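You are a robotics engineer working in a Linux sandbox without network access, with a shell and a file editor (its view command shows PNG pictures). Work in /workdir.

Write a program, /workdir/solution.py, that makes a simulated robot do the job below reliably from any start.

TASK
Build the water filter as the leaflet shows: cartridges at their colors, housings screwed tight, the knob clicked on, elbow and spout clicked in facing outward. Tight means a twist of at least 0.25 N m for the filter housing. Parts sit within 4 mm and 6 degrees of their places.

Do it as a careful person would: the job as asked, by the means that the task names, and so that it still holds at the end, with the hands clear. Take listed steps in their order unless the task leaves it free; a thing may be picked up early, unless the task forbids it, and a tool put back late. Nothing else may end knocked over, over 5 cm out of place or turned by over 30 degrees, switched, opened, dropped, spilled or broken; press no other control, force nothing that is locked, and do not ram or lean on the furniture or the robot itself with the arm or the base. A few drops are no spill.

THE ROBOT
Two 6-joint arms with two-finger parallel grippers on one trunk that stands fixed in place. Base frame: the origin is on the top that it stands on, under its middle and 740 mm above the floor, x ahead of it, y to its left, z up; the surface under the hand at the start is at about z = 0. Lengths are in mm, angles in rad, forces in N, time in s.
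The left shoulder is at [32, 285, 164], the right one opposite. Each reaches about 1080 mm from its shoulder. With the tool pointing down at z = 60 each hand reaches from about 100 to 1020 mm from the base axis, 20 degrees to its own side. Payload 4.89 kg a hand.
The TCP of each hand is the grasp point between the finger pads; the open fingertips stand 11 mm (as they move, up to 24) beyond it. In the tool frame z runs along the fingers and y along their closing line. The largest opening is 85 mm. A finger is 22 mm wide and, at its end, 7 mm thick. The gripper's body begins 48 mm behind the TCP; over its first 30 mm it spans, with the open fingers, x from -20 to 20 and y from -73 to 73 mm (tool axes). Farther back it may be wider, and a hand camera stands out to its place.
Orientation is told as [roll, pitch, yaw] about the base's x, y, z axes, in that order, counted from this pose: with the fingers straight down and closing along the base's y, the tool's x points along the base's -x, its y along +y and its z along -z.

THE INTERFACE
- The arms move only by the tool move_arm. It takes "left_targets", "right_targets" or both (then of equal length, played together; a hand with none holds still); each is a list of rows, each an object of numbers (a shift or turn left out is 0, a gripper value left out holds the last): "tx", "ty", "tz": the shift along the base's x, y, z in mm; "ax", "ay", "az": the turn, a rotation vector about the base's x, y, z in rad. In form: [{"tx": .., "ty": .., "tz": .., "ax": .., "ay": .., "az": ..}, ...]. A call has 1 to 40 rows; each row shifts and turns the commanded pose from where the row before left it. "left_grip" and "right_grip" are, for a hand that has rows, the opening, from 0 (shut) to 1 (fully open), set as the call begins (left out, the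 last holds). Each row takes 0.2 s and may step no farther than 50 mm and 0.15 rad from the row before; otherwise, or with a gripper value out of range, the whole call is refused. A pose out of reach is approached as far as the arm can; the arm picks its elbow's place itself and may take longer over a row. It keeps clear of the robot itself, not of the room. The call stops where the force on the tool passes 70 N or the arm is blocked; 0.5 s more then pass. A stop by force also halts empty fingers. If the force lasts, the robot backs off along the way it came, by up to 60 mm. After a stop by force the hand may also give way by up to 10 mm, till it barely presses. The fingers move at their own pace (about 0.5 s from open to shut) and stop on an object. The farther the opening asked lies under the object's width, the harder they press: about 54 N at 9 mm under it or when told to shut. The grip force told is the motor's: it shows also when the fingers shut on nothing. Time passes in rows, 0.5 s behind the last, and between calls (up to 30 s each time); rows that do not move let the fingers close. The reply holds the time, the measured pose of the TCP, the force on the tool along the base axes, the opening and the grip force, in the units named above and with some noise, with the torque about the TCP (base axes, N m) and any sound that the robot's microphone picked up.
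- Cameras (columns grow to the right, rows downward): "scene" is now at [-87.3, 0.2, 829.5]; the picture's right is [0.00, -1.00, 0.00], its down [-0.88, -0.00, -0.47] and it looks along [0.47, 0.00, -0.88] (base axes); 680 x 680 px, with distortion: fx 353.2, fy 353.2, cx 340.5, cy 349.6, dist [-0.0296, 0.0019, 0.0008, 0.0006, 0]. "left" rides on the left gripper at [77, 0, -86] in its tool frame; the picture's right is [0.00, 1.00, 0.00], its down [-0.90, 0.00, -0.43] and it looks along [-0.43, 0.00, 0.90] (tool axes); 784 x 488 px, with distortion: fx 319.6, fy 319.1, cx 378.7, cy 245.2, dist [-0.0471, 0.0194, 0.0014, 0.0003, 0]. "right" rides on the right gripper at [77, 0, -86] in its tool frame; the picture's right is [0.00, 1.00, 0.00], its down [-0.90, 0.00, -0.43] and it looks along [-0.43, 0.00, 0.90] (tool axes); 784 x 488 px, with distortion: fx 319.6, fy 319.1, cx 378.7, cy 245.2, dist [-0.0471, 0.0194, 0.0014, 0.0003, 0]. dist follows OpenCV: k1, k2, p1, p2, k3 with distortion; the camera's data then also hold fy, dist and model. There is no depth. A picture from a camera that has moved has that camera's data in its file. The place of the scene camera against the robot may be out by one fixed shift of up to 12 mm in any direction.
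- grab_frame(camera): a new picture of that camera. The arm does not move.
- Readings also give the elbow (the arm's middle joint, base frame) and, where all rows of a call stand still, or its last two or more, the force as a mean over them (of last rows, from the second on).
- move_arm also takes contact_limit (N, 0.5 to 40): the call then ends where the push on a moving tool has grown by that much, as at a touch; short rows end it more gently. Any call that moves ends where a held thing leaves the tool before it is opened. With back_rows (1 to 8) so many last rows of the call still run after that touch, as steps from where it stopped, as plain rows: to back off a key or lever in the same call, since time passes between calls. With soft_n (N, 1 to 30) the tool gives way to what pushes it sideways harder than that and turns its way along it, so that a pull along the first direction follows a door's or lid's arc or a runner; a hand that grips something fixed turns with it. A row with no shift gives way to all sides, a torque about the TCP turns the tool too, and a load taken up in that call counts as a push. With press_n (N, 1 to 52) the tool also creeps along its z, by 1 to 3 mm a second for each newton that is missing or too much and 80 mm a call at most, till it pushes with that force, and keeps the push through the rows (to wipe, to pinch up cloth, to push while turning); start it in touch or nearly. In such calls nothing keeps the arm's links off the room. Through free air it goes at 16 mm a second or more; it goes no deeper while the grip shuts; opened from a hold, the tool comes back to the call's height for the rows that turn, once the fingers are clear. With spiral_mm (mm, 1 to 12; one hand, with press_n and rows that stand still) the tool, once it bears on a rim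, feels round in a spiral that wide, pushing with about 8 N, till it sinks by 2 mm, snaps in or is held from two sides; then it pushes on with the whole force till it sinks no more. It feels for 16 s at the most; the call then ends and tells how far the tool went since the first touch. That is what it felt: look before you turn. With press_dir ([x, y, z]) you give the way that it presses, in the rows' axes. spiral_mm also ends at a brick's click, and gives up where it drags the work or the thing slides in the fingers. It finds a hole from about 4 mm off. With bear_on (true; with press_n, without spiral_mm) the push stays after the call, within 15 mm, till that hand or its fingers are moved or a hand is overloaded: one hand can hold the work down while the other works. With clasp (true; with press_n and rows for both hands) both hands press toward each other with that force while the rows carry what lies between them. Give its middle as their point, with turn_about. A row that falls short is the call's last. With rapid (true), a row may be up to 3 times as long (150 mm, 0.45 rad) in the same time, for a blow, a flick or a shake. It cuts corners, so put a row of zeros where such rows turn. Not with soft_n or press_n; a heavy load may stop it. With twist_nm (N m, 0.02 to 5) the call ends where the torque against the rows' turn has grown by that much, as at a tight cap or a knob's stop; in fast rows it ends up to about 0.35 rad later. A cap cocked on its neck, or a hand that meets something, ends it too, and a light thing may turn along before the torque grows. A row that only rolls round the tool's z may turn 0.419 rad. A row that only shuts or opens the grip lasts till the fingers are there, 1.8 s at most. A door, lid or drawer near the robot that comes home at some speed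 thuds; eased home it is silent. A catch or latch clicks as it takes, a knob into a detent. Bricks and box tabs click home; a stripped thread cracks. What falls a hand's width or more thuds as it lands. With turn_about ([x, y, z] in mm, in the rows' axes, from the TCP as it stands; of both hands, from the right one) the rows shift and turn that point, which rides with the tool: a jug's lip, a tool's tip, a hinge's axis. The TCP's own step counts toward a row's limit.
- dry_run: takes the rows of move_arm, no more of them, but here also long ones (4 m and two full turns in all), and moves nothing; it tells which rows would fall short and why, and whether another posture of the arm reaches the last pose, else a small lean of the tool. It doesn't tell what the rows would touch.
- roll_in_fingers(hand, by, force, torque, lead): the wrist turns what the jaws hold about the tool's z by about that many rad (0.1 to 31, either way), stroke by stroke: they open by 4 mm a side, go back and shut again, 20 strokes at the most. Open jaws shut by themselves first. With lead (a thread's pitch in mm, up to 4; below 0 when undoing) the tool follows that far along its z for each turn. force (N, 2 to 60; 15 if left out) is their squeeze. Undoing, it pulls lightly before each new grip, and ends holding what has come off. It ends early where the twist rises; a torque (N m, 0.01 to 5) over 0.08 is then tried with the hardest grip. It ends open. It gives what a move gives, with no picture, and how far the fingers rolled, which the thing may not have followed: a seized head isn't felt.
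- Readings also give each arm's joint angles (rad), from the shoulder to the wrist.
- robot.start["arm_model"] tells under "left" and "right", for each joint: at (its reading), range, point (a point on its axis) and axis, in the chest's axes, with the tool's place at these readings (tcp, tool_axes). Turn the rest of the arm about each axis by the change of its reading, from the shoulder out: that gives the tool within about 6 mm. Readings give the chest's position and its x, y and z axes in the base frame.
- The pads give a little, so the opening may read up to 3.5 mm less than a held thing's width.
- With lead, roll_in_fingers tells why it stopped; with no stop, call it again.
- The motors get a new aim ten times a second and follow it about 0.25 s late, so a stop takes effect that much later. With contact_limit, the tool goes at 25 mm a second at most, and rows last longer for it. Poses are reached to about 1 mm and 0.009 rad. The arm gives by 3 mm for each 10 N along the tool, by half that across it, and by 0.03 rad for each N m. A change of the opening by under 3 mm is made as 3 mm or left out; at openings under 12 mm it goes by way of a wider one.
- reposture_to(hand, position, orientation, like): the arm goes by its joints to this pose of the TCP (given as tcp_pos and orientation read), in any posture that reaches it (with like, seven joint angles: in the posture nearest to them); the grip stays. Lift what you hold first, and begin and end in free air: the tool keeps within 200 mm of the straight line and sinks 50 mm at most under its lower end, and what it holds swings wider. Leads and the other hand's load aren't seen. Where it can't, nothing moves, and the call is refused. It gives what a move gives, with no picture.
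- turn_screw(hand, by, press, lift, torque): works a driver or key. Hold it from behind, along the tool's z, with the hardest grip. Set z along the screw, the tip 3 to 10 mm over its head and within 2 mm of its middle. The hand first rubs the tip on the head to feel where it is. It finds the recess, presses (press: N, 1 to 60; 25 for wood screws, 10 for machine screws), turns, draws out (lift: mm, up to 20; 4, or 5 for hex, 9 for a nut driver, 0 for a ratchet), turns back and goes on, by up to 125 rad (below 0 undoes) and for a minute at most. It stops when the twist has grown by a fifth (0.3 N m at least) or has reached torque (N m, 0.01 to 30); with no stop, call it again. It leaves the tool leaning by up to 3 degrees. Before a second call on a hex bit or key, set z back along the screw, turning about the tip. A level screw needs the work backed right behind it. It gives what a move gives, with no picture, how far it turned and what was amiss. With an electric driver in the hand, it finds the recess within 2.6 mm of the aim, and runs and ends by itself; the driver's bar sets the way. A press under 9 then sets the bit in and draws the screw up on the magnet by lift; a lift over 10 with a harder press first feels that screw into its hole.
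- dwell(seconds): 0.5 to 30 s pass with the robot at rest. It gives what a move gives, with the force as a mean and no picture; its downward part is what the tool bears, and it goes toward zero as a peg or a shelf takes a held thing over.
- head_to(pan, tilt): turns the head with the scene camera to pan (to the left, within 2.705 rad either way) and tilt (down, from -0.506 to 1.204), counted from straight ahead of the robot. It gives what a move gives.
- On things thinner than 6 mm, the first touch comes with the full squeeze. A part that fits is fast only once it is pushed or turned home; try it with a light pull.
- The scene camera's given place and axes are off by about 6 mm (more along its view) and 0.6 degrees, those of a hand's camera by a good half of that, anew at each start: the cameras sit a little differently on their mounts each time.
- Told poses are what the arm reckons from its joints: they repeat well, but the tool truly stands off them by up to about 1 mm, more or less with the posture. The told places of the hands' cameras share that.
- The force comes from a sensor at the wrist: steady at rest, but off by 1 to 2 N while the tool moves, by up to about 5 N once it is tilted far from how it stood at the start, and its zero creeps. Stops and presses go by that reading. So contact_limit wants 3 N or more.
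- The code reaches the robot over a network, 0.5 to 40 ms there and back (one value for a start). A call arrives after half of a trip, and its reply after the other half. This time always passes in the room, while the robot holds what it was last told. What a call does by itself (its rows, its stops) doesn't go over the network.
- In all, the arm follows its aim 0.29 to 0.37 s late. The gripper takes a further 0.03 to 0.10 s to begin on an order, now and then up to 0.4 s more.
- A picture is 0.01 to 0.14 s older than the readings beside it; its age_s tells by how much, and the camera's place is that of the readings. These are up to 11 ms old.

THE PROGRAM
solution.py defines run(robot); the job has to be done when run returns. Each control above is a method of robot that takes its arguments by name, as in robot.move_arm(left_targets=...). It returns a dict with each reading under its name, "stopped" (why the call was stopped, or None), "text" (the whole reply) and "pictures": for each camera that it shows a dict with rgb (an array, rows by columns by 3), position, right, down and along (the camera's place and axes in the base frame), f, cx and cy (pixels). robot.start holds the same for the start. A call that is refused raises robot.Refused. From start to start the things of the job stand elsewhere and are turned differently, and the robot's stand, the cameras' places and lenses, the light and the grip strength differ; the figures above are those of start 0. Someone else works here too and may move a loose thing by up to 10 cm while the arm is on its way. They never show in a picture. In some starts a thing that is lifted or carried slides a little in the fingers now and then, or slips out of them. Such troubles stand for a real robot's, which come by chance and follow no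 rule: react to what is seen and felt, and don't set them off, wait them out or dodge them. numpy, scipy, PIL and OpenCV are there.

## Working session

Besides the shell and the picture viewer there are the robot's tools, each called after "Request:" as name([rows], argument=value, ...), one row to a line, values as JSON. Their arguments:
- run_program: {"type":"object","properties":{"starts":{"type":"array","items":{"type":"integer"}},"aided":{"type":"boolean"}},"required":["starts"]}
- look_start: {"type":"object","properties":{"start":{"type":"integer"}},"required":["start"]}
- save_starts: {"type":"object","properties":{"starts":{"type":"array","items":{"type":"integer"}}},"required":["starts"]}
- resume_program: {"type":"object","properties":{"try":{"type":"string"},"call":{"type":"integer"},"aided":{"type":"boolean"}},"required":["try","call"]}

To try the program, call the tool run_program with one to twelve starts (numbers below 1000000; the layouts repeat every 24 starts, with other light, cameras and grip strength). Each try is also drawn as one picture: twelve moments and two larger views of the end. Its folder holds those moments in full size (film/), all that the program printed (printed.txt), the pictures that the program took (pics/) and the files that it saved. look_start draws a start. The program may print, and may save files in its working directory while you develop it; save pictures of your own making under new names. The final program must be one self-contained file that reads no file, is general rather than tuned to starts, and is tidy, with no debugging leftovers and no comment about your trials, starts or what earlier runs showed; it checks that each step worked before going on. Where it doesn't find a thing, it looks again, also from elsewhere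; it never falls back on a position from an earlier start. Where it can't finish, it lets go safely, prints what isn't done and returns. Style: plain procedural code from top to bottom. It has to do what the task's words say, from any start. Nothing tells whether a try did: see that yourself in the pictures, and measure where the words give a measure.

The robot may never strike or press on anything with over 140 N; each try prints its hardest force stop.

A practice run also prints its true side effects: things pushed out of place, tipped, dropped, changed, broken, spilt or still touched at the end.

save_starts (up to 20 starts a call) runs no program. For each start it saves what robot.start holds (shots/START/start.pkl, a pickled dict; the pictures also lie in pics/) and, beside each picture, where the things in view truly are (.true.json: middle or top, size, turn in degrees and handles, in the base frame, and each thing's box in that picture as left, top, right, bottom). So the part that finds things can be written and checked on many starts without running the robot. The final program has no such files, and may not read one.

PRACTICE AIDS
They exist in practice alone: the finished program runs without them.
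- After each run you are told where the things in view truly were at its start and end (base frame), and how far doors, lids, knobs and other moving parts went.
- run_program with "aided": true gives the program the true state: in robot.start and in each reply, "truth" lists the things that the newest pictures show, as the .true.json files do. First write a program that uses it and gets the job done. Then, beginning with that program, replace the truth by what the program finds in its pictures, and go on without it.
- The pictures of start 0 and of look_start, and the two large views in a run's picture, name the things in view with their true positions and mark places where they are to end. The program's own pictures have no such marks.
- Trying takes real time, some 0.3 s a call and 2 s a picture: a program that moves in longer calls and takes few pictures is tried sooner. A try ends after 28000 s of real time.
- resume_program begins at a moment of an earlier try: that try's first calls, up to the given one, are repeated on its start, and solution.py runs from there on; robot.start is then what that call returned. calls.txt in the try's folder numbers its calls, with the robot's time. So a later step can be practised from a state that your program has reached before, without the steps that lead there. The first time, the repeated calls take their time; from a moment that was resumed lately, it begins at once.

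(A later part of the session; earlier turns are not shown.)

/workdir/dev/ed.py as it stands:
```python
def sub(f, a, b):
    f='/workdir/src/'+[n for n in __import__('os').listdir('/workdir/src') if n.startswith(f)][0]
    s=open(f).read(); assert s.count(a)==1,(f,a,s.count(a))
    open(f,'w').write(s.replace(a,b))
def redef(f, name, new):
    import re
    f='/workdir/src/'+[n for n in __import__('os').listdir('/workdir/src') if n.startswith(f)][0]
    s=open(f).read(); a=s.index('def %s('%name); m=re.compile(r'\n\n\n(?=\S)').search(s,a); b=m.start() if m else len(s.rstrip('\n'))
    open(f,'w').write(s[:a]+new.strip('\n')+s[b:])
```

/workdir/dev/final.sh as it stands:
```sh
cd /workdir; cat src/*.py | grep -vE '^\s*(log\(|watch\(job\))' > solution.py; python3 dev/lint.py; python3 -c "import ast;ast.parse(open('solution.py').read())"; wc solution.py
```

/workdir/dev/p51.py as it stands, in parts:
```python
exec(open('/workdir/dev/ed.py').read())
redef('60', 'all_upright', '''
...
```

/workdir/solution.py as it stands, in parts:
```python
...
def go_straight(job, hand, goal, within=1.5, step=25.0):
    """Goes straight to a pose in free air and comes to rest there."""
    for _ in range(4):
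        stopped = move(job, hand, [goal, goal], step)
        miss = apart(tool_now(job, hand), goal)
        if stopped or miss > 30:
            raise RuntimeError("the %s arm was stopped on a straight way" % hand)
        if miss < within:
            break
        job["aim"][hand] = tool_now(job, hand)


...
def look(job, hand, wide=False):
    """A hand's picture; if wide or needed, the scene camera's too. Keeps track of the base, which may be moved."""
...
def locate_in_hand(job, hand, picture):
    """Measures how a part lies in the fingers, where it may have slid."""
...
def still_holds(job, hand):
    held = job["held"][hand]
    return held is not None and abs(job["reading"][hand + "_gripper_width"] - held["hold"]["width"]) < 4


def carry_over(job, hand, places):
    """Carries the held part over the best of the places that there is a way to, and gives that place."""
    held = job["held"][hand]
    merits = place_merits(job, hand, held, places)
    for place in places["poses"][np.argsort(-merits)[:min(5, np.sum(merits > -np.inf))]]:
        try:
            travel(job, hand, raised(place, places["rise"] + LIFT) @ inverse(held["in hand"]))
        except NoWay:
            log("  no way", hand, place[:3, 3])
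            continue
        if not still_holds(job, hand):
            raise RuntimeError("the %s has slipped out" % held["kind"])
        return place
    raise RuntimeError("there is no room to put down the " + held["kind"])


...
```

View /workdir/runs/059_start412/film.png

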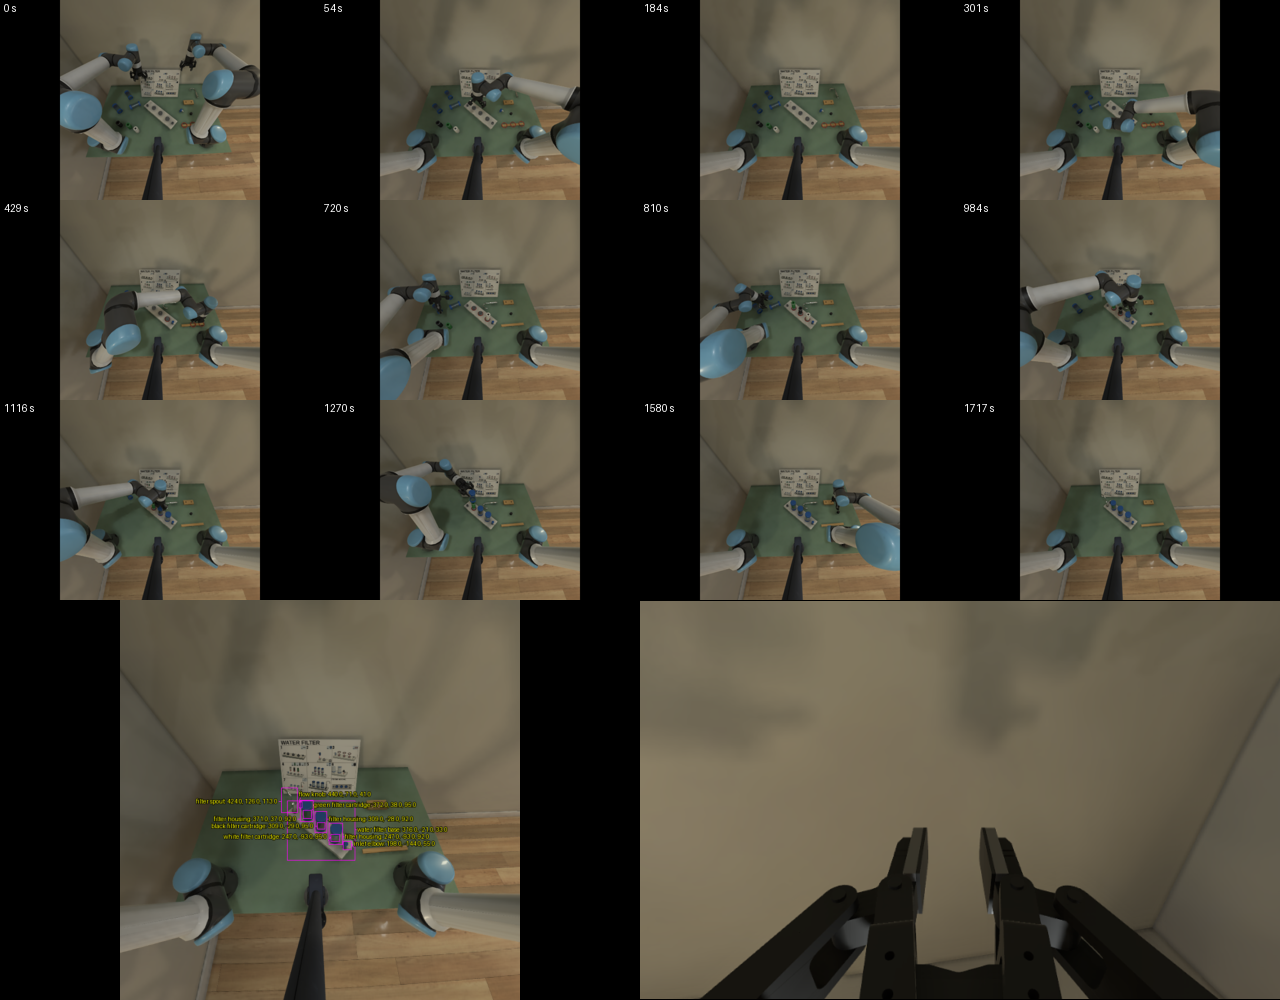

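```bash
cd /workdir && python3 - <<'E'
exec(open('/workdir/dev/ed.py').read())
sub('80','''def carry_over(job, hand, places):''','''def check_hold(job, hand):
    if not still_holds(job, hand):
        raise RuntimeError("the %s has slipped out" % job["held"][hand]["kind"])


def carry_over(job, hand, places):''')
sub('80','''        if not still_holds(job, hand):
            raise RuntimeError("the %s has slipped out" % held["kind"])
        return place''','''        check_hold(job, hand)
        return place''')
sub('80','''    for _ in range(4):
        locate_in_hand(job, hand, look(job, hand)[0])
        seat = levelled''','''    for _ in range(4):
        check_hold(job, hand)
        locate_in_hand(job, hand, look(job, hand)[0])
        seat = levelled''')
E
sh dev/final.sh; sed -n 1,385p solution.py
```

```text
unused globals ['run']
long []
  2298  14015 113969 solution.py
"""Builds the water filter in the leaflet's order: elbow, seal rings, cartridges, housings, knob, spout.

Lengths are in mm and angles in rad. A pose is a 4 x 4 matrix. A part's frame has its origin at the
middle of its foot, z up its axis and x along its nozzle or hook. All that is known about the robot
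and the things on the table is kept in one dict, called job.
"""
import itertools

import cv2
import numpy as np
from scipy.sparse.csgraph import dijkstra
from scipy.spatial.transform import Rotation


# ---------------------------------------------------------------- poses

def pose(position=(0, 0, 0), turn=(0, 0, 0)):
    """The pose with this position and rotation vector, or the poses for rows of them."""
    position, turn = np.broadcast_arrays(position, turn)
    frame = np.tile(np.eye(4), position.shape[:-1] + (1, 1))
    frame[..., :3, :3] = Rotation.from_rotvec(np.array(turn, float)).as_matrix()
    frame[..., :3, 3] = position
    return frame


def spin(angle):
    return pose(turn=np.multiply.outer(angle, (0, 0, 1)))


def pitch(angle):
    return pose(turn=np.multiply.outer(angle, (0, 1, 0)))


def shifted(frame, shift):
    frame = frame.copy()
    frame[..., :3, 3] += shift
    return frame


def raised(frame, height):
    return shifted(frame, (0, 0, height))


def backed(tool, distance):
    """A tool pose drawn back along its fingers."""
    return shifted(tool, -distance * tool[..., :3, 2])


def levelled(frame, height):
    """The upright pose with a frame's place and heading, at a height."""
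    return pose((*frame[:2, 3], height), (0, 0, heading(frame[:3, 0])))


def inverse(frame):
    return np.linalg.inv(frame)


def carried(frame, points):
    """Points given in a frame (or in each of several frames), in that frame's parent."""
    return np.asarray(points, float) @ np.swapaxes(frame[..., :3, :3], -1, -2) + frame[..., None, :3, 3]


def turn_between(first, second):
    return Rotation.from_matrix(second[:3, :3] @ first[:3, :3].T).as_rotvec()


def length(vectors):
    return np.sqrt(np.sum(np.square(vectors), axis=-1))


def unit(vectors):
    return vectors / np.maximum(length(vectors), 1e-9)[..., None]


def heading(vector):
    return np.arctan2(vector[1], vector[0])


def wrapped(angle):
    return (angle + np.pi) % (2 * np.pi) - np.pi


def circle(count):
    return np.arange(count) * 2 * np.pi / count


def combinations(*choices):
    """Each combination of values once, as one array for each of the choices."""
    return np.array(list(itertools.product(*choices))).reshape(-1, len(choices)).T


def line(first, second, step=5.0, turn=0.05):
    """Poses on the straight way from one pose to another, without the first."""
    shift, rotation = second[:3, 3] - first[:3, 3], turn_between(first, second)
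    count = int(max(1, np.ceil(length(shift) / step), np.ceil(length(rotation) / turn)))
    share = np.arange(1, count + 1)[:, None] / count
    frames = np.tile(first, (count, 1, 1))
    frames[:, :3, :3] = Rotation.from_rotvec(share * rotation).as_matrix() @ first[:3, :3]
    return shifted(frames, share * shift)


# ---------------------------------------------------------------- the shapes of the things

def turned(colour, profile, at=(0, 0, 0), axis=(0, 0, 1), bore=0.0, rims=True):
    """A round solid, from its (height, radius) profile along an axis."""
    heights, radii = np.array(profile, float).T
    at, axis = np.array(at, float), unit(np.array(axis, float))
    ends, bulge = at + heights[[0, -1], None] * axis, radii.max() * np.sqrt(1.0001 - axis ** 2)
    return dict(colour=colour, heights=heights, radii=radii, at=at, axis=axis, bore=bore, rims=rims, rounding=0.0,
                low=ends.min(axis=0) - bulge, high=ends.max(axis=0) + bulge)


def block(colour, low, high, rounding=0.0):
    return dict(colour=colour, low=np.array(low, float), high=np.array(high, float), rounding=rounding)


def tube(colour, points, radius):
    return [turned(colour, [(0, radius), (length(b - a), radius)], a, b - a, rims=False)
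            for a, b in zip(points, points[1:])]


def cartridge(colour):
    return [turned(colour, [(0, 18.15), (90, 18.15)], bore=8.6),
            turned("paper", [(1.6, 18.35), (8.2, 18.35)]), turned("paper", [(81.8, 18.35), (88.4, 18.35)])]


# Places on the base, whose x runs from the inlet to the outlet.
DECK, SOCKET_TOP, STEM_TOP, BOSS_TOP, PEG_TOP = 30.0, 46.0, 40.0, 50.0, 65.0
INLET, OUTLET, STEM = (-162.0, 0.0), (152.0, 24.0), (152.0, -26.0)
BOSSES = [(-100.0, 0.0), (-10.0, 0.0), (80.0, 0.0)]
CARTRIDGES = ["white cartridge", "black cartridge", "green cartridge"]
FACING = {"elbow": np.pi, "spout": 0.0}
PIN = 14.0
# Where the spout's foot stands in its holder.
HOLES = [(-28.5, 0.0, 8.0), (28.5, 0.0, 8.0)]
HOOK = np.array([(0, 0, 88)] + [(33 - 33 * np.cos(a), 0, 124 + 33 * np.sin(a)) for a in np.linspace(0, np.pi, 7)]
                + [(66, 0, 114)])

SHAPES = {
    "base": [block("white", (-185, -52, 3), (185, 52, DECK), rounding=4),
             turned("white", [(DECK, 4), (STEM_TOP, 4)], STEM + (0,))]
            + [turned("grey", [(DECK, 20.7), (46.3, 20.7), (BOSS_TOP, 18.5)], at + (0,)) for at in BOSSES]
            + [turned("grey", [(49.5, 6.5), (62.8, 6.5), (PEG_TOP, 4.5)], at + (0,)) for at in BOSSES]
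            + [turned("grey", [(DECK, 12), (SOCKET_TOP, 12)], at + (0,), bore=6.75) for at in (INLET, OUTLET)],
    "elbow": [turned("blue", [(0, 3.6), (1.2, 4.9), (PIN + 0.5, 4.9)]),
              turned("blue", [(PIN, 10.8), (42, 10.8), (45, 8)]),
              turned("white", [(9.5, 7), (21, 7)], (0, 0, 33.1), (1, 0, 0)),
              turned("white", [(20.6, 5.7), (29.6, 4.8)], (0, 0, 33.1), (1, 0, 0))],
    "ring": [turned("red", [(1.2, 27), (3.8, 27)], bore=21.9)],
    "white cartridge": cartridge("white"),
    "black cartridge": cartridge("black"),
    "green cartridge": cartridge("green"),
    "housing": [turned("blue", [(0, 27.9), (16, 27.9)], bore=22.6),
                turned("clear", [(16, 25.8), (94, 25.8)], rims=False),
                turned("blue", [(94, 26.6), (112.5, 26.6), (113.8, 24.4)])],
    "knob": [turned("black", [(0, 12.9), (19.8, 12.9), (22, 11)])],
    "spout": [turned("metal", [(0, 3.6), (1.2, 4.9), (PIN + 0.5, 4.9)]),
              turned("metal", [(PIN, 14), (18, 14)]),
              turned("metal", [(17.5, 8.5), (84, 8.5), (89.5, 4.2)])] + tube("metal", HOOK, 3.9),
    "holder": [block("wood", (-55, -26, 0), (55, 26, 22))],
    "rest": [block("wood", (-110, -11, 0), (110, 11, 12))],
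    "leaflet": [block("paper", (-210, 0, 0), (210, 1, 297))],
    "prop": [block("paper", (-210, 0, 0), (210, 195, 4)), block("paper", (-150, 100, 0), (150, 195, 170))],
}


def lying(height, slope=0.0, roll=0.0):
    """The pose of a part on its side, its top toward +x and lower than its foot by the slope."""
    return pose((0, 0, height)) @ pitch(np.pi / 2 + slope) @ spin(roll)


def on_its_top(height):
    return pose((0, 0, height), (np.pi, 0, 0))


# The ways in which each thing can rest, up to its place and heading on the table.
RESTING = {
    "leaflet": [pose((0, 0, 4.7), (-0.524, 0, 0))],
    "base": [pose()],
    "holder": [pose()],
    "rest": [pose()],
    "housing": [lying(27.9, 0.011), pose(), on_its_top(113.8)],
    "white cartridge": [pose(), lying(18.6)],
    "black cartridge": [pose(), lying(18.6)],
    "green cartridge": [pose(), lying(18.6)],
    "ring": [pose((0, 0, 12)), pose()],
    "spout": [lying(14.7, 0.085, 1.645), lying(14.7, 0.085, -1.645)],
    "elbow": [lying(11, 0, 1.37), lying(11, 0, -1.37), on_its_top(45)],
    "knob": [pose(), lying(13)],
}


def bounds(solids):
    return np.min([solid["low"] for solid in solids], axis=0), np.max([solid["high"] for solid in solids], axis=0)


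def middle_of(solids):
    return np.mean(bounds(solids), axis=0)


def moved(solids, frame):
    """Round solids given in a frame, in that frame's parent."""
    return [turned(solid["colour"], np.stack([solid["heights"], solid["radii"]], 1), carried(frame, solid["at"])[0],
                   frame[:3, :3] @ solid["axis"], solid["bore"], solid["rims"]) for solid in solids]


def distance_to(solids, points, hollow=False):
    """How far points, given in a thing's frame, lie outside its solids (below 0: inside)."""
    nearest = np.full(points.shape[:-1], np.inf)
    for solid in solids:
        if "axis" not in solid:
            beyond = np.maximum(solid["low"] - points, points - solid["high"]) + solid["rounding"]
        else:
            offset = points - solid["at"]
            height = offset @ solid["axis"]
            radius = np.sqrt(np.maximum(np.sum(offset * offset, axis=-1) - height ** 2, 0))
            across = radius - np.interp(height, solid["heights"], solid["radii"])
            if hollow and solid["bore"]:
                across = np.maximum(across, solid["bore"] - radius)
            beyond = np.stack([across, np.maximum(solid["heights"][0] - height, height - solid["heights"][-1])], -1)
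        distance = length(np.maximum(beyond, 0)) + np.minimum(beyond.max(axis=-1), 0)
        nearest = np.minimum(nearest, distance - solid["rounding"])
    return nearest


def square_to(axis):
    """Two directions square to an axis and to each other."""
    first = unit(np.cross(axis, (0, 1, 0) if abs(axis[1]) < 0.9 else (1, 0, 0)))
    return first, np.cross(axis, first)


def corners_of(solid):
    """Points whose hull is the solid."""
    if "axis" not in solid:
        return np.array(list(itertools.product(*np.linspace(solid["low"], solid["high"], 8).T)))
    around = np.c_[np.cos(circle(14)), np.sin(circle(14))] @ square_to(solid["axis"])
    return np.vstack([solid["at"] + height * solid["axis"] + radius * around
                      for height, radius in zip(solid["heights"], solid["radii"])])


def spread(low, high, step):
    """The middles of equal pieces, about a step long, between two values."""
    count = max(1, round((high - low) / step))
    return low + (high - low) * (np.arange(count) + 0.5) / count


def skin(solids, step):
    """Points all over the outside of solids, about a step apart, with their normals and colours."""
    points, normals, colours = [], [], []
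    for solid in solids:
        patches = []
        if "axis" not in solid:
            for axis, (side, sign) in itertools.product(range(3), (("low", -1), ("high", 1))):
                ticks = [spread(low, high, step) for low, high in zip(solid["low"], solid["high"])]
                ticks[axis] = solid[side][axis]
                patches.append((np.stack(np.meshgrid(*ticks), -1).reshape(-1, 3), sign * np.eye(3)[axis]))
        else:
            heights, radii = solid["heights"], solid["radii"]
            hoops = [(height, np.interp(height, heights, radii), 0) for height in spread(heights[0], heights[-1], step)]
            for end, sign in (0, -1), (-1, 1):
                hoops += [(heights[end], radius, sign) for radius in spread(solid["bore"], radii[end], step)]
            first, second = square_to(solid["axis"])
            for height, radius, sign in hoops:
                angles = circle(max(4, round(2 * np.pi * radius / step)))[:, None] + height
                outward = np.cos(angles) * first + np.sin(angles) * second
                patches.append((solid["at"] + height * solid["axis"] + radius * outward,
                                sign * solid["axis"] if sign else outward))
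        for patch, normal in patches:
            points.append(patch)
            normals.append(np.broadcast_to(normal, patch.shape))
            colours += [solid["colour"]] * len(patch)
    points, normals = np.vstack(points), np.vstack(normals)
    outside = distance_to(solids, points + 1.5 * normals, hollow=True) > 0
    return points[outside], normals[outside], np.array(colours)[outside]


# ---------------------------------------------------------------- the arms

SIDE = {"left": 1.0, "right": -1.0}
OTHER = {"left": "right", "right": "left"}
DOWN = np.diag([-1.0, 1.0, -1.0, 1.0])
UP = np.array([0.0, 0.0, 1.0])
# The left arm's measures; the right arm is its mirror image.
SHOULDER = np.array([60.0, 420.0, 164.0])
UPPER_ARM, FOREARM, WRIST_ASIDE, WRIST_AHEAD, HAND_LENGTH = 425.0, 392.0, 134.0, 100.0, 242.0
JOINT_LOW = np.array([-1.6, -1.3, 0.35, -1.05, 0.3, -3.0])
JOINT_HIGH = np.array([1.6, 1.6, 2.73, 4.6, 2.6, 3.0])
# About how far the hand goes for a radian of each joint.
JOINT_LEVERS = np.array([600.0, 600.0, 450.0, 300.0, 280.0, 100.0])
# Out of the other arm's way and out of the scene camera's view of the table.
PARKED = np.array([1.0, -0.25, 1.0, 2.3, 2.4, 0.0])
FULL_OPENING = 85.0


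def joints_for(hand, tools):
    """The six joint angles for tool poses, elbow up; nan where a pose is out of reach."""
    mirror = np.array([1, SIDE[hand], 1])
    tool_x, tool_z = tools[..., :3, 0] * mirror, tools[..., :3, 2] * mirror
    wrist = tools[..., :3, 3] * mirror - SHOULDER - HAND_LENGTH * tool_z
    with np.errstate(invalid="ignore", divide="ignore"):
        bearing = np.arctan2(wrist[..., 1], wrist[..., 0]) + np.arcsin(WRIST_ASIDE / length(wrist[..., :2]))
        ahead = np.stack([np.cos(bearing), np.sin(bearing), 0 * bearing], -1)
        aside = np.cross(UP, ahead)
        link = np.cross(tool_z, aside)
        bend = np.arctan2(length(link), -np.sum(tool_z * aside, -1))
        link = unit(link)
        end = wrist - WRIST_AHEAD * link
        out, up = np.sum(end * ahead, -1), end[..., 2]
        elbow = np.arccos((out ** 2 + up ** 2 - UPPER_ARM ** 2 - FOREARM ** 2) / (2 * UPPER_ARM * FOREARM))
        lift = np.arctan2(out, up) - np.arctan2(FOREARM * np.sin(elbow), UPPER_ARM + FOREARM * np.cos(elbow))
        nod = lift + elbow + np.arctan2(link[..., 2], np.sum(link * ahead, -1))
        roll = np.arctan2(np.sum(np.cross(tool_z, link) * tool_x, -1), -np.sum(link * tool_x, -1))
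        joints = np.stack([-bearing, lift, elbow, nod, bend, roll], -1)
        joints[~np.all((joints > JOINT_LOW) & (joints < JOINT_HIGH), -1)] = np.nan
    return joints


def spheres_along(rods):
    """Spheres (x, y, z, radius) strung along rods (one end, other end, radius, count)."""
    strings = [np.linspace(a, b, count, axis=-2) for a, b, _, count in rods]
    return np.concatenate([np.insert(string, 3, rod[2], axis=-1) for string, rod in zip(strings, rods)], axis=-2)


def spheres_in(frames, spheres):
    centres = carried(frames, spheres[:, :3])
    return np.concatenate([centres, np.broadcast_to(spheres[:, 3:], centres.shape[:-1] + (1,))], axis=-1)


def arm_at(hand, joints):
    """For rows of joint angles: the tool poses, and spheres that fill the arm's links, by name."""
    swing, lift, elbow, nod, bend, roll = np.atleast_2d(joints).T[..., None]
    ahead = np.hstack([np.cos(swing), -np.sin(swing), 0 * swing])
    aside = np.cross(UP, ahead)
    knee = SHOULDER + UPPER_ARM * (np.sin(lift) * ahead + np.cos(lift) * UP)
    end = knee + FOREARM * (np.sin(lift + elbow) * ahead + np.cos(lift + elbow) * UP)
    link = np.cos(lift + elbow - nod) * ahead - np.sin(lift + elbow - nod) * UP
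    wrist = end - WRIST_ASIDE * aside + WRIST_AHEAD * link
    tool_z = -np.cos(bend) * aside - np.sin(bend) * np.cross(link, aside)
    tool_x = -np.cos(roll) * link + np.sin(roll) * np.cross(tool_z, link)
    mirror = np.array([1, SIDE[hand], 1])
    tools = np.tile(np.eye(4), (len(swing), 1, 1))
    tools[:, :3, 0], tools[:, :3, 2] = tool_x * mirror, tool_z * mirror
    tools[:, :3, 1] = np.cross(tools[:, :3, 2], tools[:, :3, 0])
    tools[:, :3, 3] = (wrist + HAND_LENGTH * tool_z) * mirror
    rods = dict(mount=[(SHOULDER - 140 * UP + 0 * aside, SHOULDER + 20 * UP + 0 * aside, 82, 5),
                       (SHOULDER - 60 * aside, SHOULDER - 160 * aside, 84, 5)],
                shoulder=[(SHOULDER - 80 * aside, SHOULDER - 185 * aside, 82, 5)],
                upper=[(SHOULDER - 138 * aside, knee - 138 * aside, 62, 8)],
                forearm=[(knee - 150 * aside, knee, 66, 4), (knee, end, 46, 9)],
                wrist=[(end + 20 * aside, end - 100 * aside, 44, 4),
                       (wrist - (WRIST_AHEAD + 20) * link, wrist - 20 * tool_z, 44, 4)])
    return tools, {name: spheres_along(rods[name]) * np.append(mirror, 1) for name in rods}


def fingertip(opening):
    """How far the fingertips stand beyond the TCP; the fingers swing on links."""
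    return np.sqrt(57.5 ** 2 - (opening / 2 - 5.6) ** 2) - 32.8


def tip_corners(tools, opening):
    """The outer corners of the fingertips, for rows of tool poses."""
    return carried(tools, [(11 * x, (opening / 2 + 7) * y, fingertip(opening)) for x in (-1, 1) for y in (-1, 1)])


def finger_spheres(opening):
    """Spheres that fill both fingers, in the tool frame."""
    half, tip = opening / 2, fingertip(opening)
    rods = [((x, half + 3.75, tip - 3.3), (x, half + 3.75, tip - 34), 3.75, 6) for x in (-7.7, 0, 7.7)]
    for x in (-1, 1):
        rods += [((5 * x, half + 7, tip - 12), (5 * x, half + 7, tip - 36), 6.5, 4),
                 ((5 * x, half + 13, tip - 40), (5 * x, half + 23, tip - 52), 10, 2),
                 ((10 * x, half + 9, tip - 46), (10 * x, 16, -72), 10, 5)]
    finger = spheres_along(rods + [((0, half + 23, tip - 56), (0, 49 + opening / 7, -62 - opening / 3.5), 15, 3)])
    return np.vstack([finger, finger * (1, -1, 1, 1)])


# The gripper's body with its camera, in the tool frame, and the mast of the scene camera.
PALM = spheres_along([((0, -9, -68), (0, 9, -68), 21, 2), ((0, -28, -88), (0, 28, -88), 22, 3),
                      ((0, 0, -125), (0, 0, -290), 42, 6), ((-38, 0, -96), (-38, 0, -108), 24, 2),
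                      ((82, -6, -100), (82, 6, -100), 28, 2), ((45, 0, -122), (60, 0, -118), 18, 2)])
MAST = spheres_along([((0, 0, 30), (0, 0, 80), 45, 2), ((-40, 0, 110), (40, 0, 110), 28, 4),
                      ((0, 0, 100), (-87, 0, 830), 14, 25), ((-87, 0, 790), (-87, 0, 850), 50, 2)])


# ---------------------------------------------------------------- keeping clear
```

```bash
cd /workdir && sed -n 386,790p solution.py
```

```text
FAR = 40.0
NO_LOAD = np.zeros((0, 4))


class NoWay(RuntimeError):
    pass


def new_thing(kind, frame=np.eye(4), solids=None):
    return dict(kind=kind, pose=frame, solids=solids or SHAPES[kind], leans=False, handled=False)


def centre_of(thing):
    return carried(thing["pose"], middle_of(thing["solids"]))[0]


def among(thing, things):
    return any(thing is other for other in things)


def besides(things, thing):
    return [other for other in things if other is not thing]


def things_like(job, kind):
    return [thing for thing in job["things"] if thing["kind"] == kind]


def gaps_to(things, spheres, far=FAR):
    """How far each sphere stays from the things, up to far."""
    flat = spheres.reshape(-1, 4)
    gaps = np.full(len(flat), far)
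    for thing in things:
        low, high = bounds(thing["solids"])
        middle = carried(thing["pose"], (low + high) / 2)[0]
        half = np.abs(thing["pose"][:3, :3]) @ (high - low) / 2 + far
        near = np.flatnonzero(flat[:, 2] - flat[:, 3] < middle[2] + half[2])
        near = near[np.all(np.abs(flat[near, :2] - middle[:2]) < half[:2] + flat[near, 3:], axis=1)]
        if len(near):
            distance = distance_to(thing["solids"], carried(inverse(thing["pose"]), flat[near, :3]), hollow=True)
            gaps[near] = np.minimum(gaps[near], distance - flat[near, 3])
    return gaps.reshape(spheres.shape[:-1])


def gap_between(first, second):
    """The least gap between two sets of spheres, for each row of them."""
    a, b = first[..., :3], second[..., :3]
    square = np.sum(a * a, -1)[..., None] + np.sum(b * b, -1)[..., None, :] - 2 * a @ np.swapaxes(b, -1, -2)
    return (np.sqrt(np.maximum(square, 0)) - first[..., 3:] - second[..., None, :, 3]).min(axis=(-1, -2))


def arm_spheres(hand, joints):
    """Spheres that fill a whole arm with its open hand."""
    tools, links = arm_at(hand, joints)
    in_hand = spheres_in(tools, np.vstack([PALM, finger_spheres(FULL_OPENING)[::5]]))
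    return np.concatenate(list(links.values()) + [in_hand], axis=1)[0]


def rooms_round(job, hand, joints, opening, load=NO_LOAD, skip=(), at_table=False, other_joints=PARKED):
    """For rows of joint angles: the room left at the shoulder, to the robot itself, and round the hand and the arm.

    The things in skip do not count, and with at_table the fingers and the load may come down to the table.
    Gaps that cannot be large (under the shoulder, to the robot itself) count fourfold.
    """
    rooms = np.full((len(joints), 6), -np.inf)
    reached = np.flatnonzero(~np.isnan(joints).any(axis=1))
    things = [thing for thing in job["things"] if not among(thing, skip)]
    other_arm = arm_spheres(OTHER[hand], other_joints)
    # The shoulder sweeps low over the table as the arm swings outward, so all that it passes counts.
    swings = np.arange(JOINT_HIGH[0], JOINT_LOW[0], -0.04)
    shoulders = arm_at(hand, np.outer(swings, np.eye(6)[0]))[1]["shoulder"]
    swept = np.minimum.accumulate(gaps_to(things, shoulders).min(axis=1))
    for rows in np.array_split(reached, len(reached) // 300 + 1) if len(reached) else []:
        tools, links = arm_at(hand, joints[rows])
        fingers = spheres_in(tools, np.vstack([finger_spheres(opening), load]))
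        palm = spheres_in(tools, PALM)
        arm = np.concatenate([links["upper"][:, 1:], links["forearm"], links["wrist"]], axis=1)
        end = np.concatenate([links["wrist"], palm, fingers[:, ::5]], axis=1)
        own = np.minimum.reduce([gap_between(end, np.concatenate([links["mount"], links["upper"]], axis=1)),
                                 gap_between(np.concatenate([arm, palm], axis=1), MAST),
                                 gap_between(np.concatenate([links["forearm"], end], axis=1), other_arm)])
        over_shoulder = length(links["wrist"][:, -1, :2] - (SHOULDER * (1, SIDE[hand], 1))[:2]) - WRIST_ASIDE
        under_shoulder = np.interp(-joints[rows, 0], -swings, swept)
        gaps = [4 * (under_shoulder - 3), 4 * (own - job["self margin"]), over_shoulder - 10]
        for spheres, slack, low in (fingers, 0, at_table), (palm, 3, False), (arm, 8, False):
            over_table = spheres[..., 2] - spheres[..., 3]
            over_table[low & (over_table > -2.5)] = FAR
            gaps.append(np.minimum(gaps_to(things + job["walls"], spheres), over_table).min(axis=1) - slack)
        rooms[rows] = np.transpose(gaps)
    return rooms


def room(*arguments, **options):
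    """The least of the rooms round an arm."""
    return np.maximum(rooms_round(*arguments, **options).min(axis=1), -FAR)


def joint_distance(first, second):
    return length((first - second) * JOINT_LEVERS)


def joint_line(first, second):
    return np.linspace(first, second, int(joint_distance(first, second) / 14) + 2)


def postures_between(hand, ends, random):
    """Postures that a way between two others may lead through: over them, beside the straight line, and at random."""
    postures = np.vstack([ends, ends.mean(axis=0)])
    tools = arm_at(hand, postures)[0]
    over = np.vstack([joints_for(hand, raised(tools, height)) for height in (30, 70, 120, 180, 260)] + [PARKED])
    over = over[~np.isnan(over).any(axis=1)]
    between = arm_at(hand, ends[0] + random.random((90, 1)) * (ends[1] - ends[0]))[0]
    shares = random.random((90, 1))
    between[:, :3, 3] = random.normal(shares * tools[0, :3, 3] + (1 - shares) * tools[1, :3, 3], (80, 80, 30))
    others = random.normal(random.choice(np.vstack([postures, over]), 120), 0.3)
    return np.vstack([over, joints_for(hand, between), np.clip(others, JOINT_LOW, JOINT_HIGH)])


def way_costs(hand, nodes, load):
    """What the way between each two postures costs. A load is best carried low, where a fall does it least harm."""
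    costs = joint_distance(nodes[:, None], nodes) ** 1.1
    if len(load):
        halfway = arm_at(hand, (nodes[:, None] + nodes).reshape(-1, 6) / 2)[0]
        heights = carried(halfway, load[:, :3].mean(axis=0, keepdims=True))[:, 0, 2].reshape(costs.shape)
        risks = (heights / 120) ** 2
        costs *= 1 + (4 * risks + risks.diagonal() + risks.diagonal()[:, None]) / 6
    return costs + 250


def find_way(job, hand, goal, wanted):
    """Joint angles that lead from where the arm is to the goal with the wanted room, or None.

    The cheapest route through a net of postures is tried, until one is clear.
    """
    opening, load = job["opening"][hand], load_of(job, hand)
    ends = np.array([joints_now(job, hand), goal])
    other_joints = joints_now(job, OTHER[hand])
    end_rooms = rooms_round(job, hand, ends, opening, load, other_joints=other_joints)

    def clear(joints):
        # Where the ends are tight, the room has to grow away from them; the shoulder's may stay as it is.
        growth = joint_distance(joints[:, None], ends)[..., None] * (0, 0.1, 0.1, 0.1, 0.1, 0.1)
        needed = np.minimum(np.min(end_rooms - 1 + growth, axis=1), wanted)
        return np.all(rooms_round(job, hand, joints, opening, load, other_joints=other_joints) >= needed, axis=1)

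    nodes = postures_between(hand, ends, np.random.default_rng([wanted, len(job["misses"]), job["surveys"]]))
    nodes = np.vstack([ends, nodes[clear(nodes)]])
    costs, checked = way_costs(hand, nodes, load), set()
    for _ in range(200):
        before = dijkstra(costs, indices=0, return_predecessors=True)[1]
        if before[1] < 0:
            break
        route = [1]
        while route[0]:
            route.insert(0, before[route[0]])
        for a, b in zip(route, route[1:]):
            if (a, b) not in checked and not clear(joint_line(nodes[a], nodes[b])).all():
                costs[a, b] = costs[b, a] = 0
                break
            checked.add((a, b))
        else:
            return nodes[route]
    return None


def load_of(job, hand):
    """Small spheres all over what a hand holds, in its tool frame."""
    held = job["held"][hand]
    return NO_LOAD if held is None else load_spheres(held)


def load_spheres(held):
    return np.insert(carried(held["in hand"], skin(held["solids"], 16)[0]), 3, 1.0, axis=1)


# ---------------------------------------------------------------- moving

def tool_now(job, hand):
    turn = Rotation.from_euler("xyz", job["reading"][hand + "_orientation"]).as_rotvec()
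    return pose(job["reading"][hand + "_tcp_pos"], turn) @ DOWN


def joints_now(job, hand):
    return np.delete(job["reading"][hand + "_joint angles"], 2)


def apart(first, second):
    """How far two tool poses lie apart; a turn counts as it shows 80 mm from its axis."""
    return max(length(first[:3, 3] - second[:3, 3]), 80 * length(turn_between(first, second)))


def move(job, hand, goals, step=45.0, turn=0.14, opening=None, **options):
    """Goes straight through the goals, with the options of move_arm. Tells why it was stopped, if it was.

    The rows count from the pose last commanded, which is kept track of as the hand's aim.
    """
    rows, last = [], job["aim"][hand]
    for goal in goals:
        for frame in line(last, goal, step, turn):
            row = np.r_[frame[:3, 3] - last[:3, 3], turn_between(last, frame)]
            rows.append(dict(zip(("tx", "ty", "tz", "ax", "ay", "az"), row.tolist())))
            last = frame
    if opening is not None:
        options[hand + "_grip"], job["opening"][hand] = opening / FULL_OPENING, opening
    for first in range(0, len(rows), 40):
        job["reading"] = job["robot"].move_arm(**{hand + "_targets": rows[first:first + 40]}, **options)
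        if job["reading"]["stopped"]:
            break
    stopped, now = job["reading"]["stopped"], tool_now(job, hand)
    job["aim"][hand] = now if stopped or apart(now, last) > 1.5 else last
    return stopped


def grip(job, hand, opening):
    """Sets the fingers and tells the opening that they come to."""
    move(job, hand, [job["aim"][hand]], opening=opening)
    job["opening"][hand] = job["reading"][hand + "_gripper_width"]
    return job["opening"][hand]


def go_straight(job, hand, goal, within=1.5, step=25.0):
    """Goes straight to a pose in free air and comes to rest there."""
    for _ in range(4):
        stopped = move(job, hand, [goal, goal], step)
        miss = apart(tool_now(job, hand), goal)
        if stopped or miss > 30:
            raise RuntimeError("the %s arm was stopped on a straight way" % hand)
        if miss < within:
            break
        job["aim"][hand] = tool_now(job, hand)


def travel(job, hand, goal):
    """Takes a hand to a pose by a clear way, after parking the other one."""
    if hand != job["working hand"]:
        park(job, job["working hand"])
        job["working hand"] = hand
    follow_way(job, hand, goal)


def park(job, hand):
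    if joint_distance(joints_now(job, hand), PARKED) > 20:
        follow_way(job, hand, arm_at(hand, PARKED)[0][0])


def follow_way(job, hand, goal):
    joints = joints_for(hand, goal)
    if np.isnan(joints).any():
        raise RuntimeError("a pose is out of the %s arm's reach" % hand)
    for _ in range(3):
        ways = (find_way(job, hand, joints, wanted) for wanted in (28, 14, 5))
        way = next((way for way in ways if way is not None), None)
        if way is None:
            raise NoWay("the %s arm finds no clear way" % hand)
        goals = []
        for first, second in zip(way, way[1:]):
            tools = arm_at(hand, joint_line(first, second))[0]
            effort = np.cumsum([0] + [max(length(b[:3, 3] - a[:3, 3]) / 42, length(turn_between(a, b)) / 0.13) + 1e-6
                                      for a, b in zip(tools, tools[1:])])
            shares = np.interp(np.linspace(0, effort[-1], int(effort[-1]) + 2), effort, np.linspace(0, 1, len(effort)))
            goals += list(arm_at(hand, first + np.r_[shares[1:], 1][:, None] * (second - first))[0])
        if move(job, hand, goals[:-2] + [goal, goal]):
            raise RuntimeError("the %s arm was stopped on its way" % hand)
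        if apart(tool_now(job, hand), goal) < 12:
            return
        job["self margin"] += 4
    raise RuntimeError("the %s arm does not get to its goal" % hand)


# ---------------------------------------------------------------- fitting outlines to the edges in pictures

# How far a pose may be off, along and about the axes of a frame.
ON_TABLE = np.array([10, 10, 0.05, 0.0005, 0.0005, 0.2])
ANY_WAY = np.array([10, 10, 10, 0.2, 0.2, 0.2])
LEANING_PLAY = np.array([10, 10, 10, 0.5, 0.5, 0.2])
MOUNT_PLAY = np.array([4, 4, 6, 0.008, 0.008, 0.008])


def camera_pose(job, picture):
    """Where the camera really was: its told pose, corrected for how it sits on its mount."""
    return picture["told"] @ job["mounts"][picture["camera"]]


def pixels_of(picture, points):
    """The pixels of points given in the camera's frame."""
    return points[..., :2] / np.maximum(points[..., 2:], 1) * picture["focus"] + picture["centre"]


def value_at(image, pixels, layers=...):
    """The values of an image at pixels; its border stands for all that lies outside."""
    columns = np.clip(pixels[..., 0] + 0.5, 0, image.shape[1] - 1).astype(np.intp)
    return image[np.clip(pixels[..., 1] + 0.5, 0, image.shape[0] - 1).astype(np.intp), columns, layers]


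def outline(solids, eye, step):
    """Points about a step apart on the edges of solids as seen from the eye, and the edges' directions."""
    points, directions = [], []

    def add_line(first, second):
        points.append(first + spread(0, 1, step / length(second - first))[:, None] * (second - first))
        directions.append(np.broadcast_to(unit(second - first), points[-1].shape))

    for solid in solids:
        if "axis" not in solid:
            # A rounded edge shows only where it is a silhouette.
            half = (solid["high"] - solid["low"]) / 2 - solid["rounding"]
            for i, signs in itertools.product(range(3), itertools.product((-1, 1), repeat=2)):
                corner, along = np.insert(signs, i, 0), np.eye(3)[i]
                middle = middle_of([solid]) + corner * half
                outward = unit(np.cross(along, eye - middle))
                outward = outward * np.sign(outward @ corner) * solid["rounding"]
                if np.all(outward * corner >= 0):
                    add_line(middle + outward - half * along, middle + outward + half * along)
            continue
        axis, heights, radii = solid["axis"], solid["heights"], solid["radii"]
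        middles = solid["at"] + heights[:, None] * axis
        toward = eye - solid["at"] - (eye - solid["at"]) @ axis * axis
        ahead, aside = unit(toward), np.cross(axis, unit(toward))
        rims = list(zip(middles, radii)) + [(middles[end], solid["bore"]) for end in (0, -1) if solid["bore"]]
        for middle, radius in rims if solid["rims"] else []:
            angles = circle(int(2 * np.pi * radius / step) + 6)[:, None]
            outward = np.cos(angles) * ahead + np.sin(angles) * aside
            points.append(middle + radius * outward)
            directions.append(np.cross(axis, outward))
        for i, sign in itertools.product(range(len(radii) - 1), (-1, 1)):
            if abs(radii[i + 1] - radii[i]) < 0.9 and length(toward) > radii[i]:
                cosine = radii[i] / length(toward)
                outward = cosine * ahead + sign * np.sqrt(1 - cosine ** 2) * aside
                add_line(middles[i] + radii[i] * outward, middles[i + 1] + radii[i + 1] * outward)
    return np.vstack(points), np.vstack(directions)


def hidden_by(things, points, eye):
    """Which points lie behind any of the things, as seen from the eye."""
    rays = points[:, None] + 0.8 * 1.22 ** np.arange(27)[:, None] * unit(eye - points)[:, None]
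    return gaps_to(things, np.insert(rays, 3, 0, axis=-1), far=0.0).min(axis=1) < -0.25


def find_edges(picture, pixels, normals, reach):
    """For each pixel: how far along its normal the best edge within reach lies, and how sure that is."""
    offsets = np.arange(-reach - 1.5, reach + 1.51, 0.5)
    along = normals[:, ::-1] * (-1, 1)
    grid = (pixels[:, None, None] + offsets[:, None, None] * normals[:, None, None]
            + np.array([-1.5, 0, 1.5])[:, None] * along[:, None, None]).reshape(len(pixels), -1, 2)
    colours = cv2.remap(picture["smooth"], grid.astype(np.float32), None, cv2.INTER_LINEAR)
    colours = colours.reshape(len(pixels), len(offsets), 3, 3).mean(axis=2)
    slopes = length(colours[:, 2:] - colours[:, :-2])
    before, here, after = slopes[:, :-2], slopes[:, 1:-1], slopes[:, 2:]
    peaks = here * ((here >= before) & (here >= after))
    best = np.arange(len(pixels)), np.argmax(peaks * np.exp(-0.5 * (offsets[2:-2] / reach) ** 2), axis=1)
    between = 0.25 * (before - after)[best] / np.minimum((before - 2 * here + after)[best], -1e-6)
    return offsets[2:-2][best[1]] + np.clip(between, -0.25, 0.25), np.clip((peaks[best] - 2) / 12, 0, 1)


def match_outline(job, picture, thing, others, reach):
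    """Pairs a thing's visible outline with a picture's edges: points, pixels, normals and weights."""
    camera = camera_pose(job, picture)
    seen_from = inverse(camera) @ thing["pose"]
    step = 3.5 * length(seen_from[:3, 3]) / picture["focus"][0]
    points, directions = outline(thing["solids"], inverse(seen_from)[:3, 3], step)
    pixels = pixels_of(picture, carried(seen_from, points))
    along = pixels_of(picture, carried(seen_from, points + 0.1 * directions)) - pixels
    seen = value_at(picture["free"], pixels) & (carried(seen_from, points)[:, 2] > 30)
    seen[seen] = ~hidden_by([thing] + others, carried(thing["pose"], points[seen]), camera[:3, 3])
    points, pixels, normals = points[seen], pixels[seen], unit(along[seen])[:, ::-1] * (-1, 1)
    offsets, weights = find_edges(picture, pixels, normals, reach) if seen.any() else np.zeros((2, 0))
    return points, pixels + offsets[:, None] * normals, normals, weights


def twist_of(frame):
    return np.r_[frame[:3, 3], Rotation.from_matrix(frame[:3, :3]).as_rotvec()]


def fit_outline(job, pictures, thing, play, axes=None, cameras=(), reaches=(4, 3, 2, 2), others=()):
    """Moves a thing, and the named cameras on their mounts, until its outline lies on the pictures' edges.

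    It may move by about play along and about the axes of a frame: by default upright ones at its middle.
    Tells for each picture how many points of the outline meet an edge, and how many are in view.
    """
    first_pose = thing["pose"]
    axes = pose(centre_of(thing)) if axes is None else axes
    others = [other for other in others if other is not thing]
    plays = np.concatenate([play] + [MOUNT_PLAY] * len(cameras))
    state = np.concatenate([np.zeros(6)] + [twist_of(job["mounts"][camera]) for camera in cameras])
    for reach in reaches:
        matches = [match_outline(job, picture, thing, others, reach) for picture in pictures]
        for _ in range(5):
            stiffness, pull, tallies = np.diag(plays ** -2.0), -state / plays ** 2, []
            for picture, (points, pixels, normals, weights) in zip(pictures, matches):
                camera = camera_pose(job, picture)
                seen = carried(inverse(camera) @ thing["pose"], points)
                misses = np.sum((pixels - pixels_of(picture, seen)) * normals, axis=1)
                sideways = normals * picture["focus"] / seen[:, 2:]
                slopes = np.c_[sideways, -np.sum(sideways * seen[:, :2], axis=1) / seen[:, 2]]
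                in_axes = inverse(axes) @ camera
                turned_slopes = slopes @ in_axes[:3, :3].T
                rows = np.zeros((len(seen), len(state)))
                rows[:, :6] = np.c_[turned_slopes, np.cross(carried(in_axes, seen) - state[:3], turned_slopes)]
                if picture["camera"] in cameras:
                    first = 6 + 6 * cameras.index(picture["camera"])
                    rows[:, first:first + 6] = -np.c_[slopes, np.cross(seen, slopes)]
                trust = 0.3 * weights / (max(0.4, reach / 4) ** 2 + misses ** 2)
                stiffness += rows.T @ (trust[:, None] * rows)
                pull += rows.T @ (trust * misses)
```

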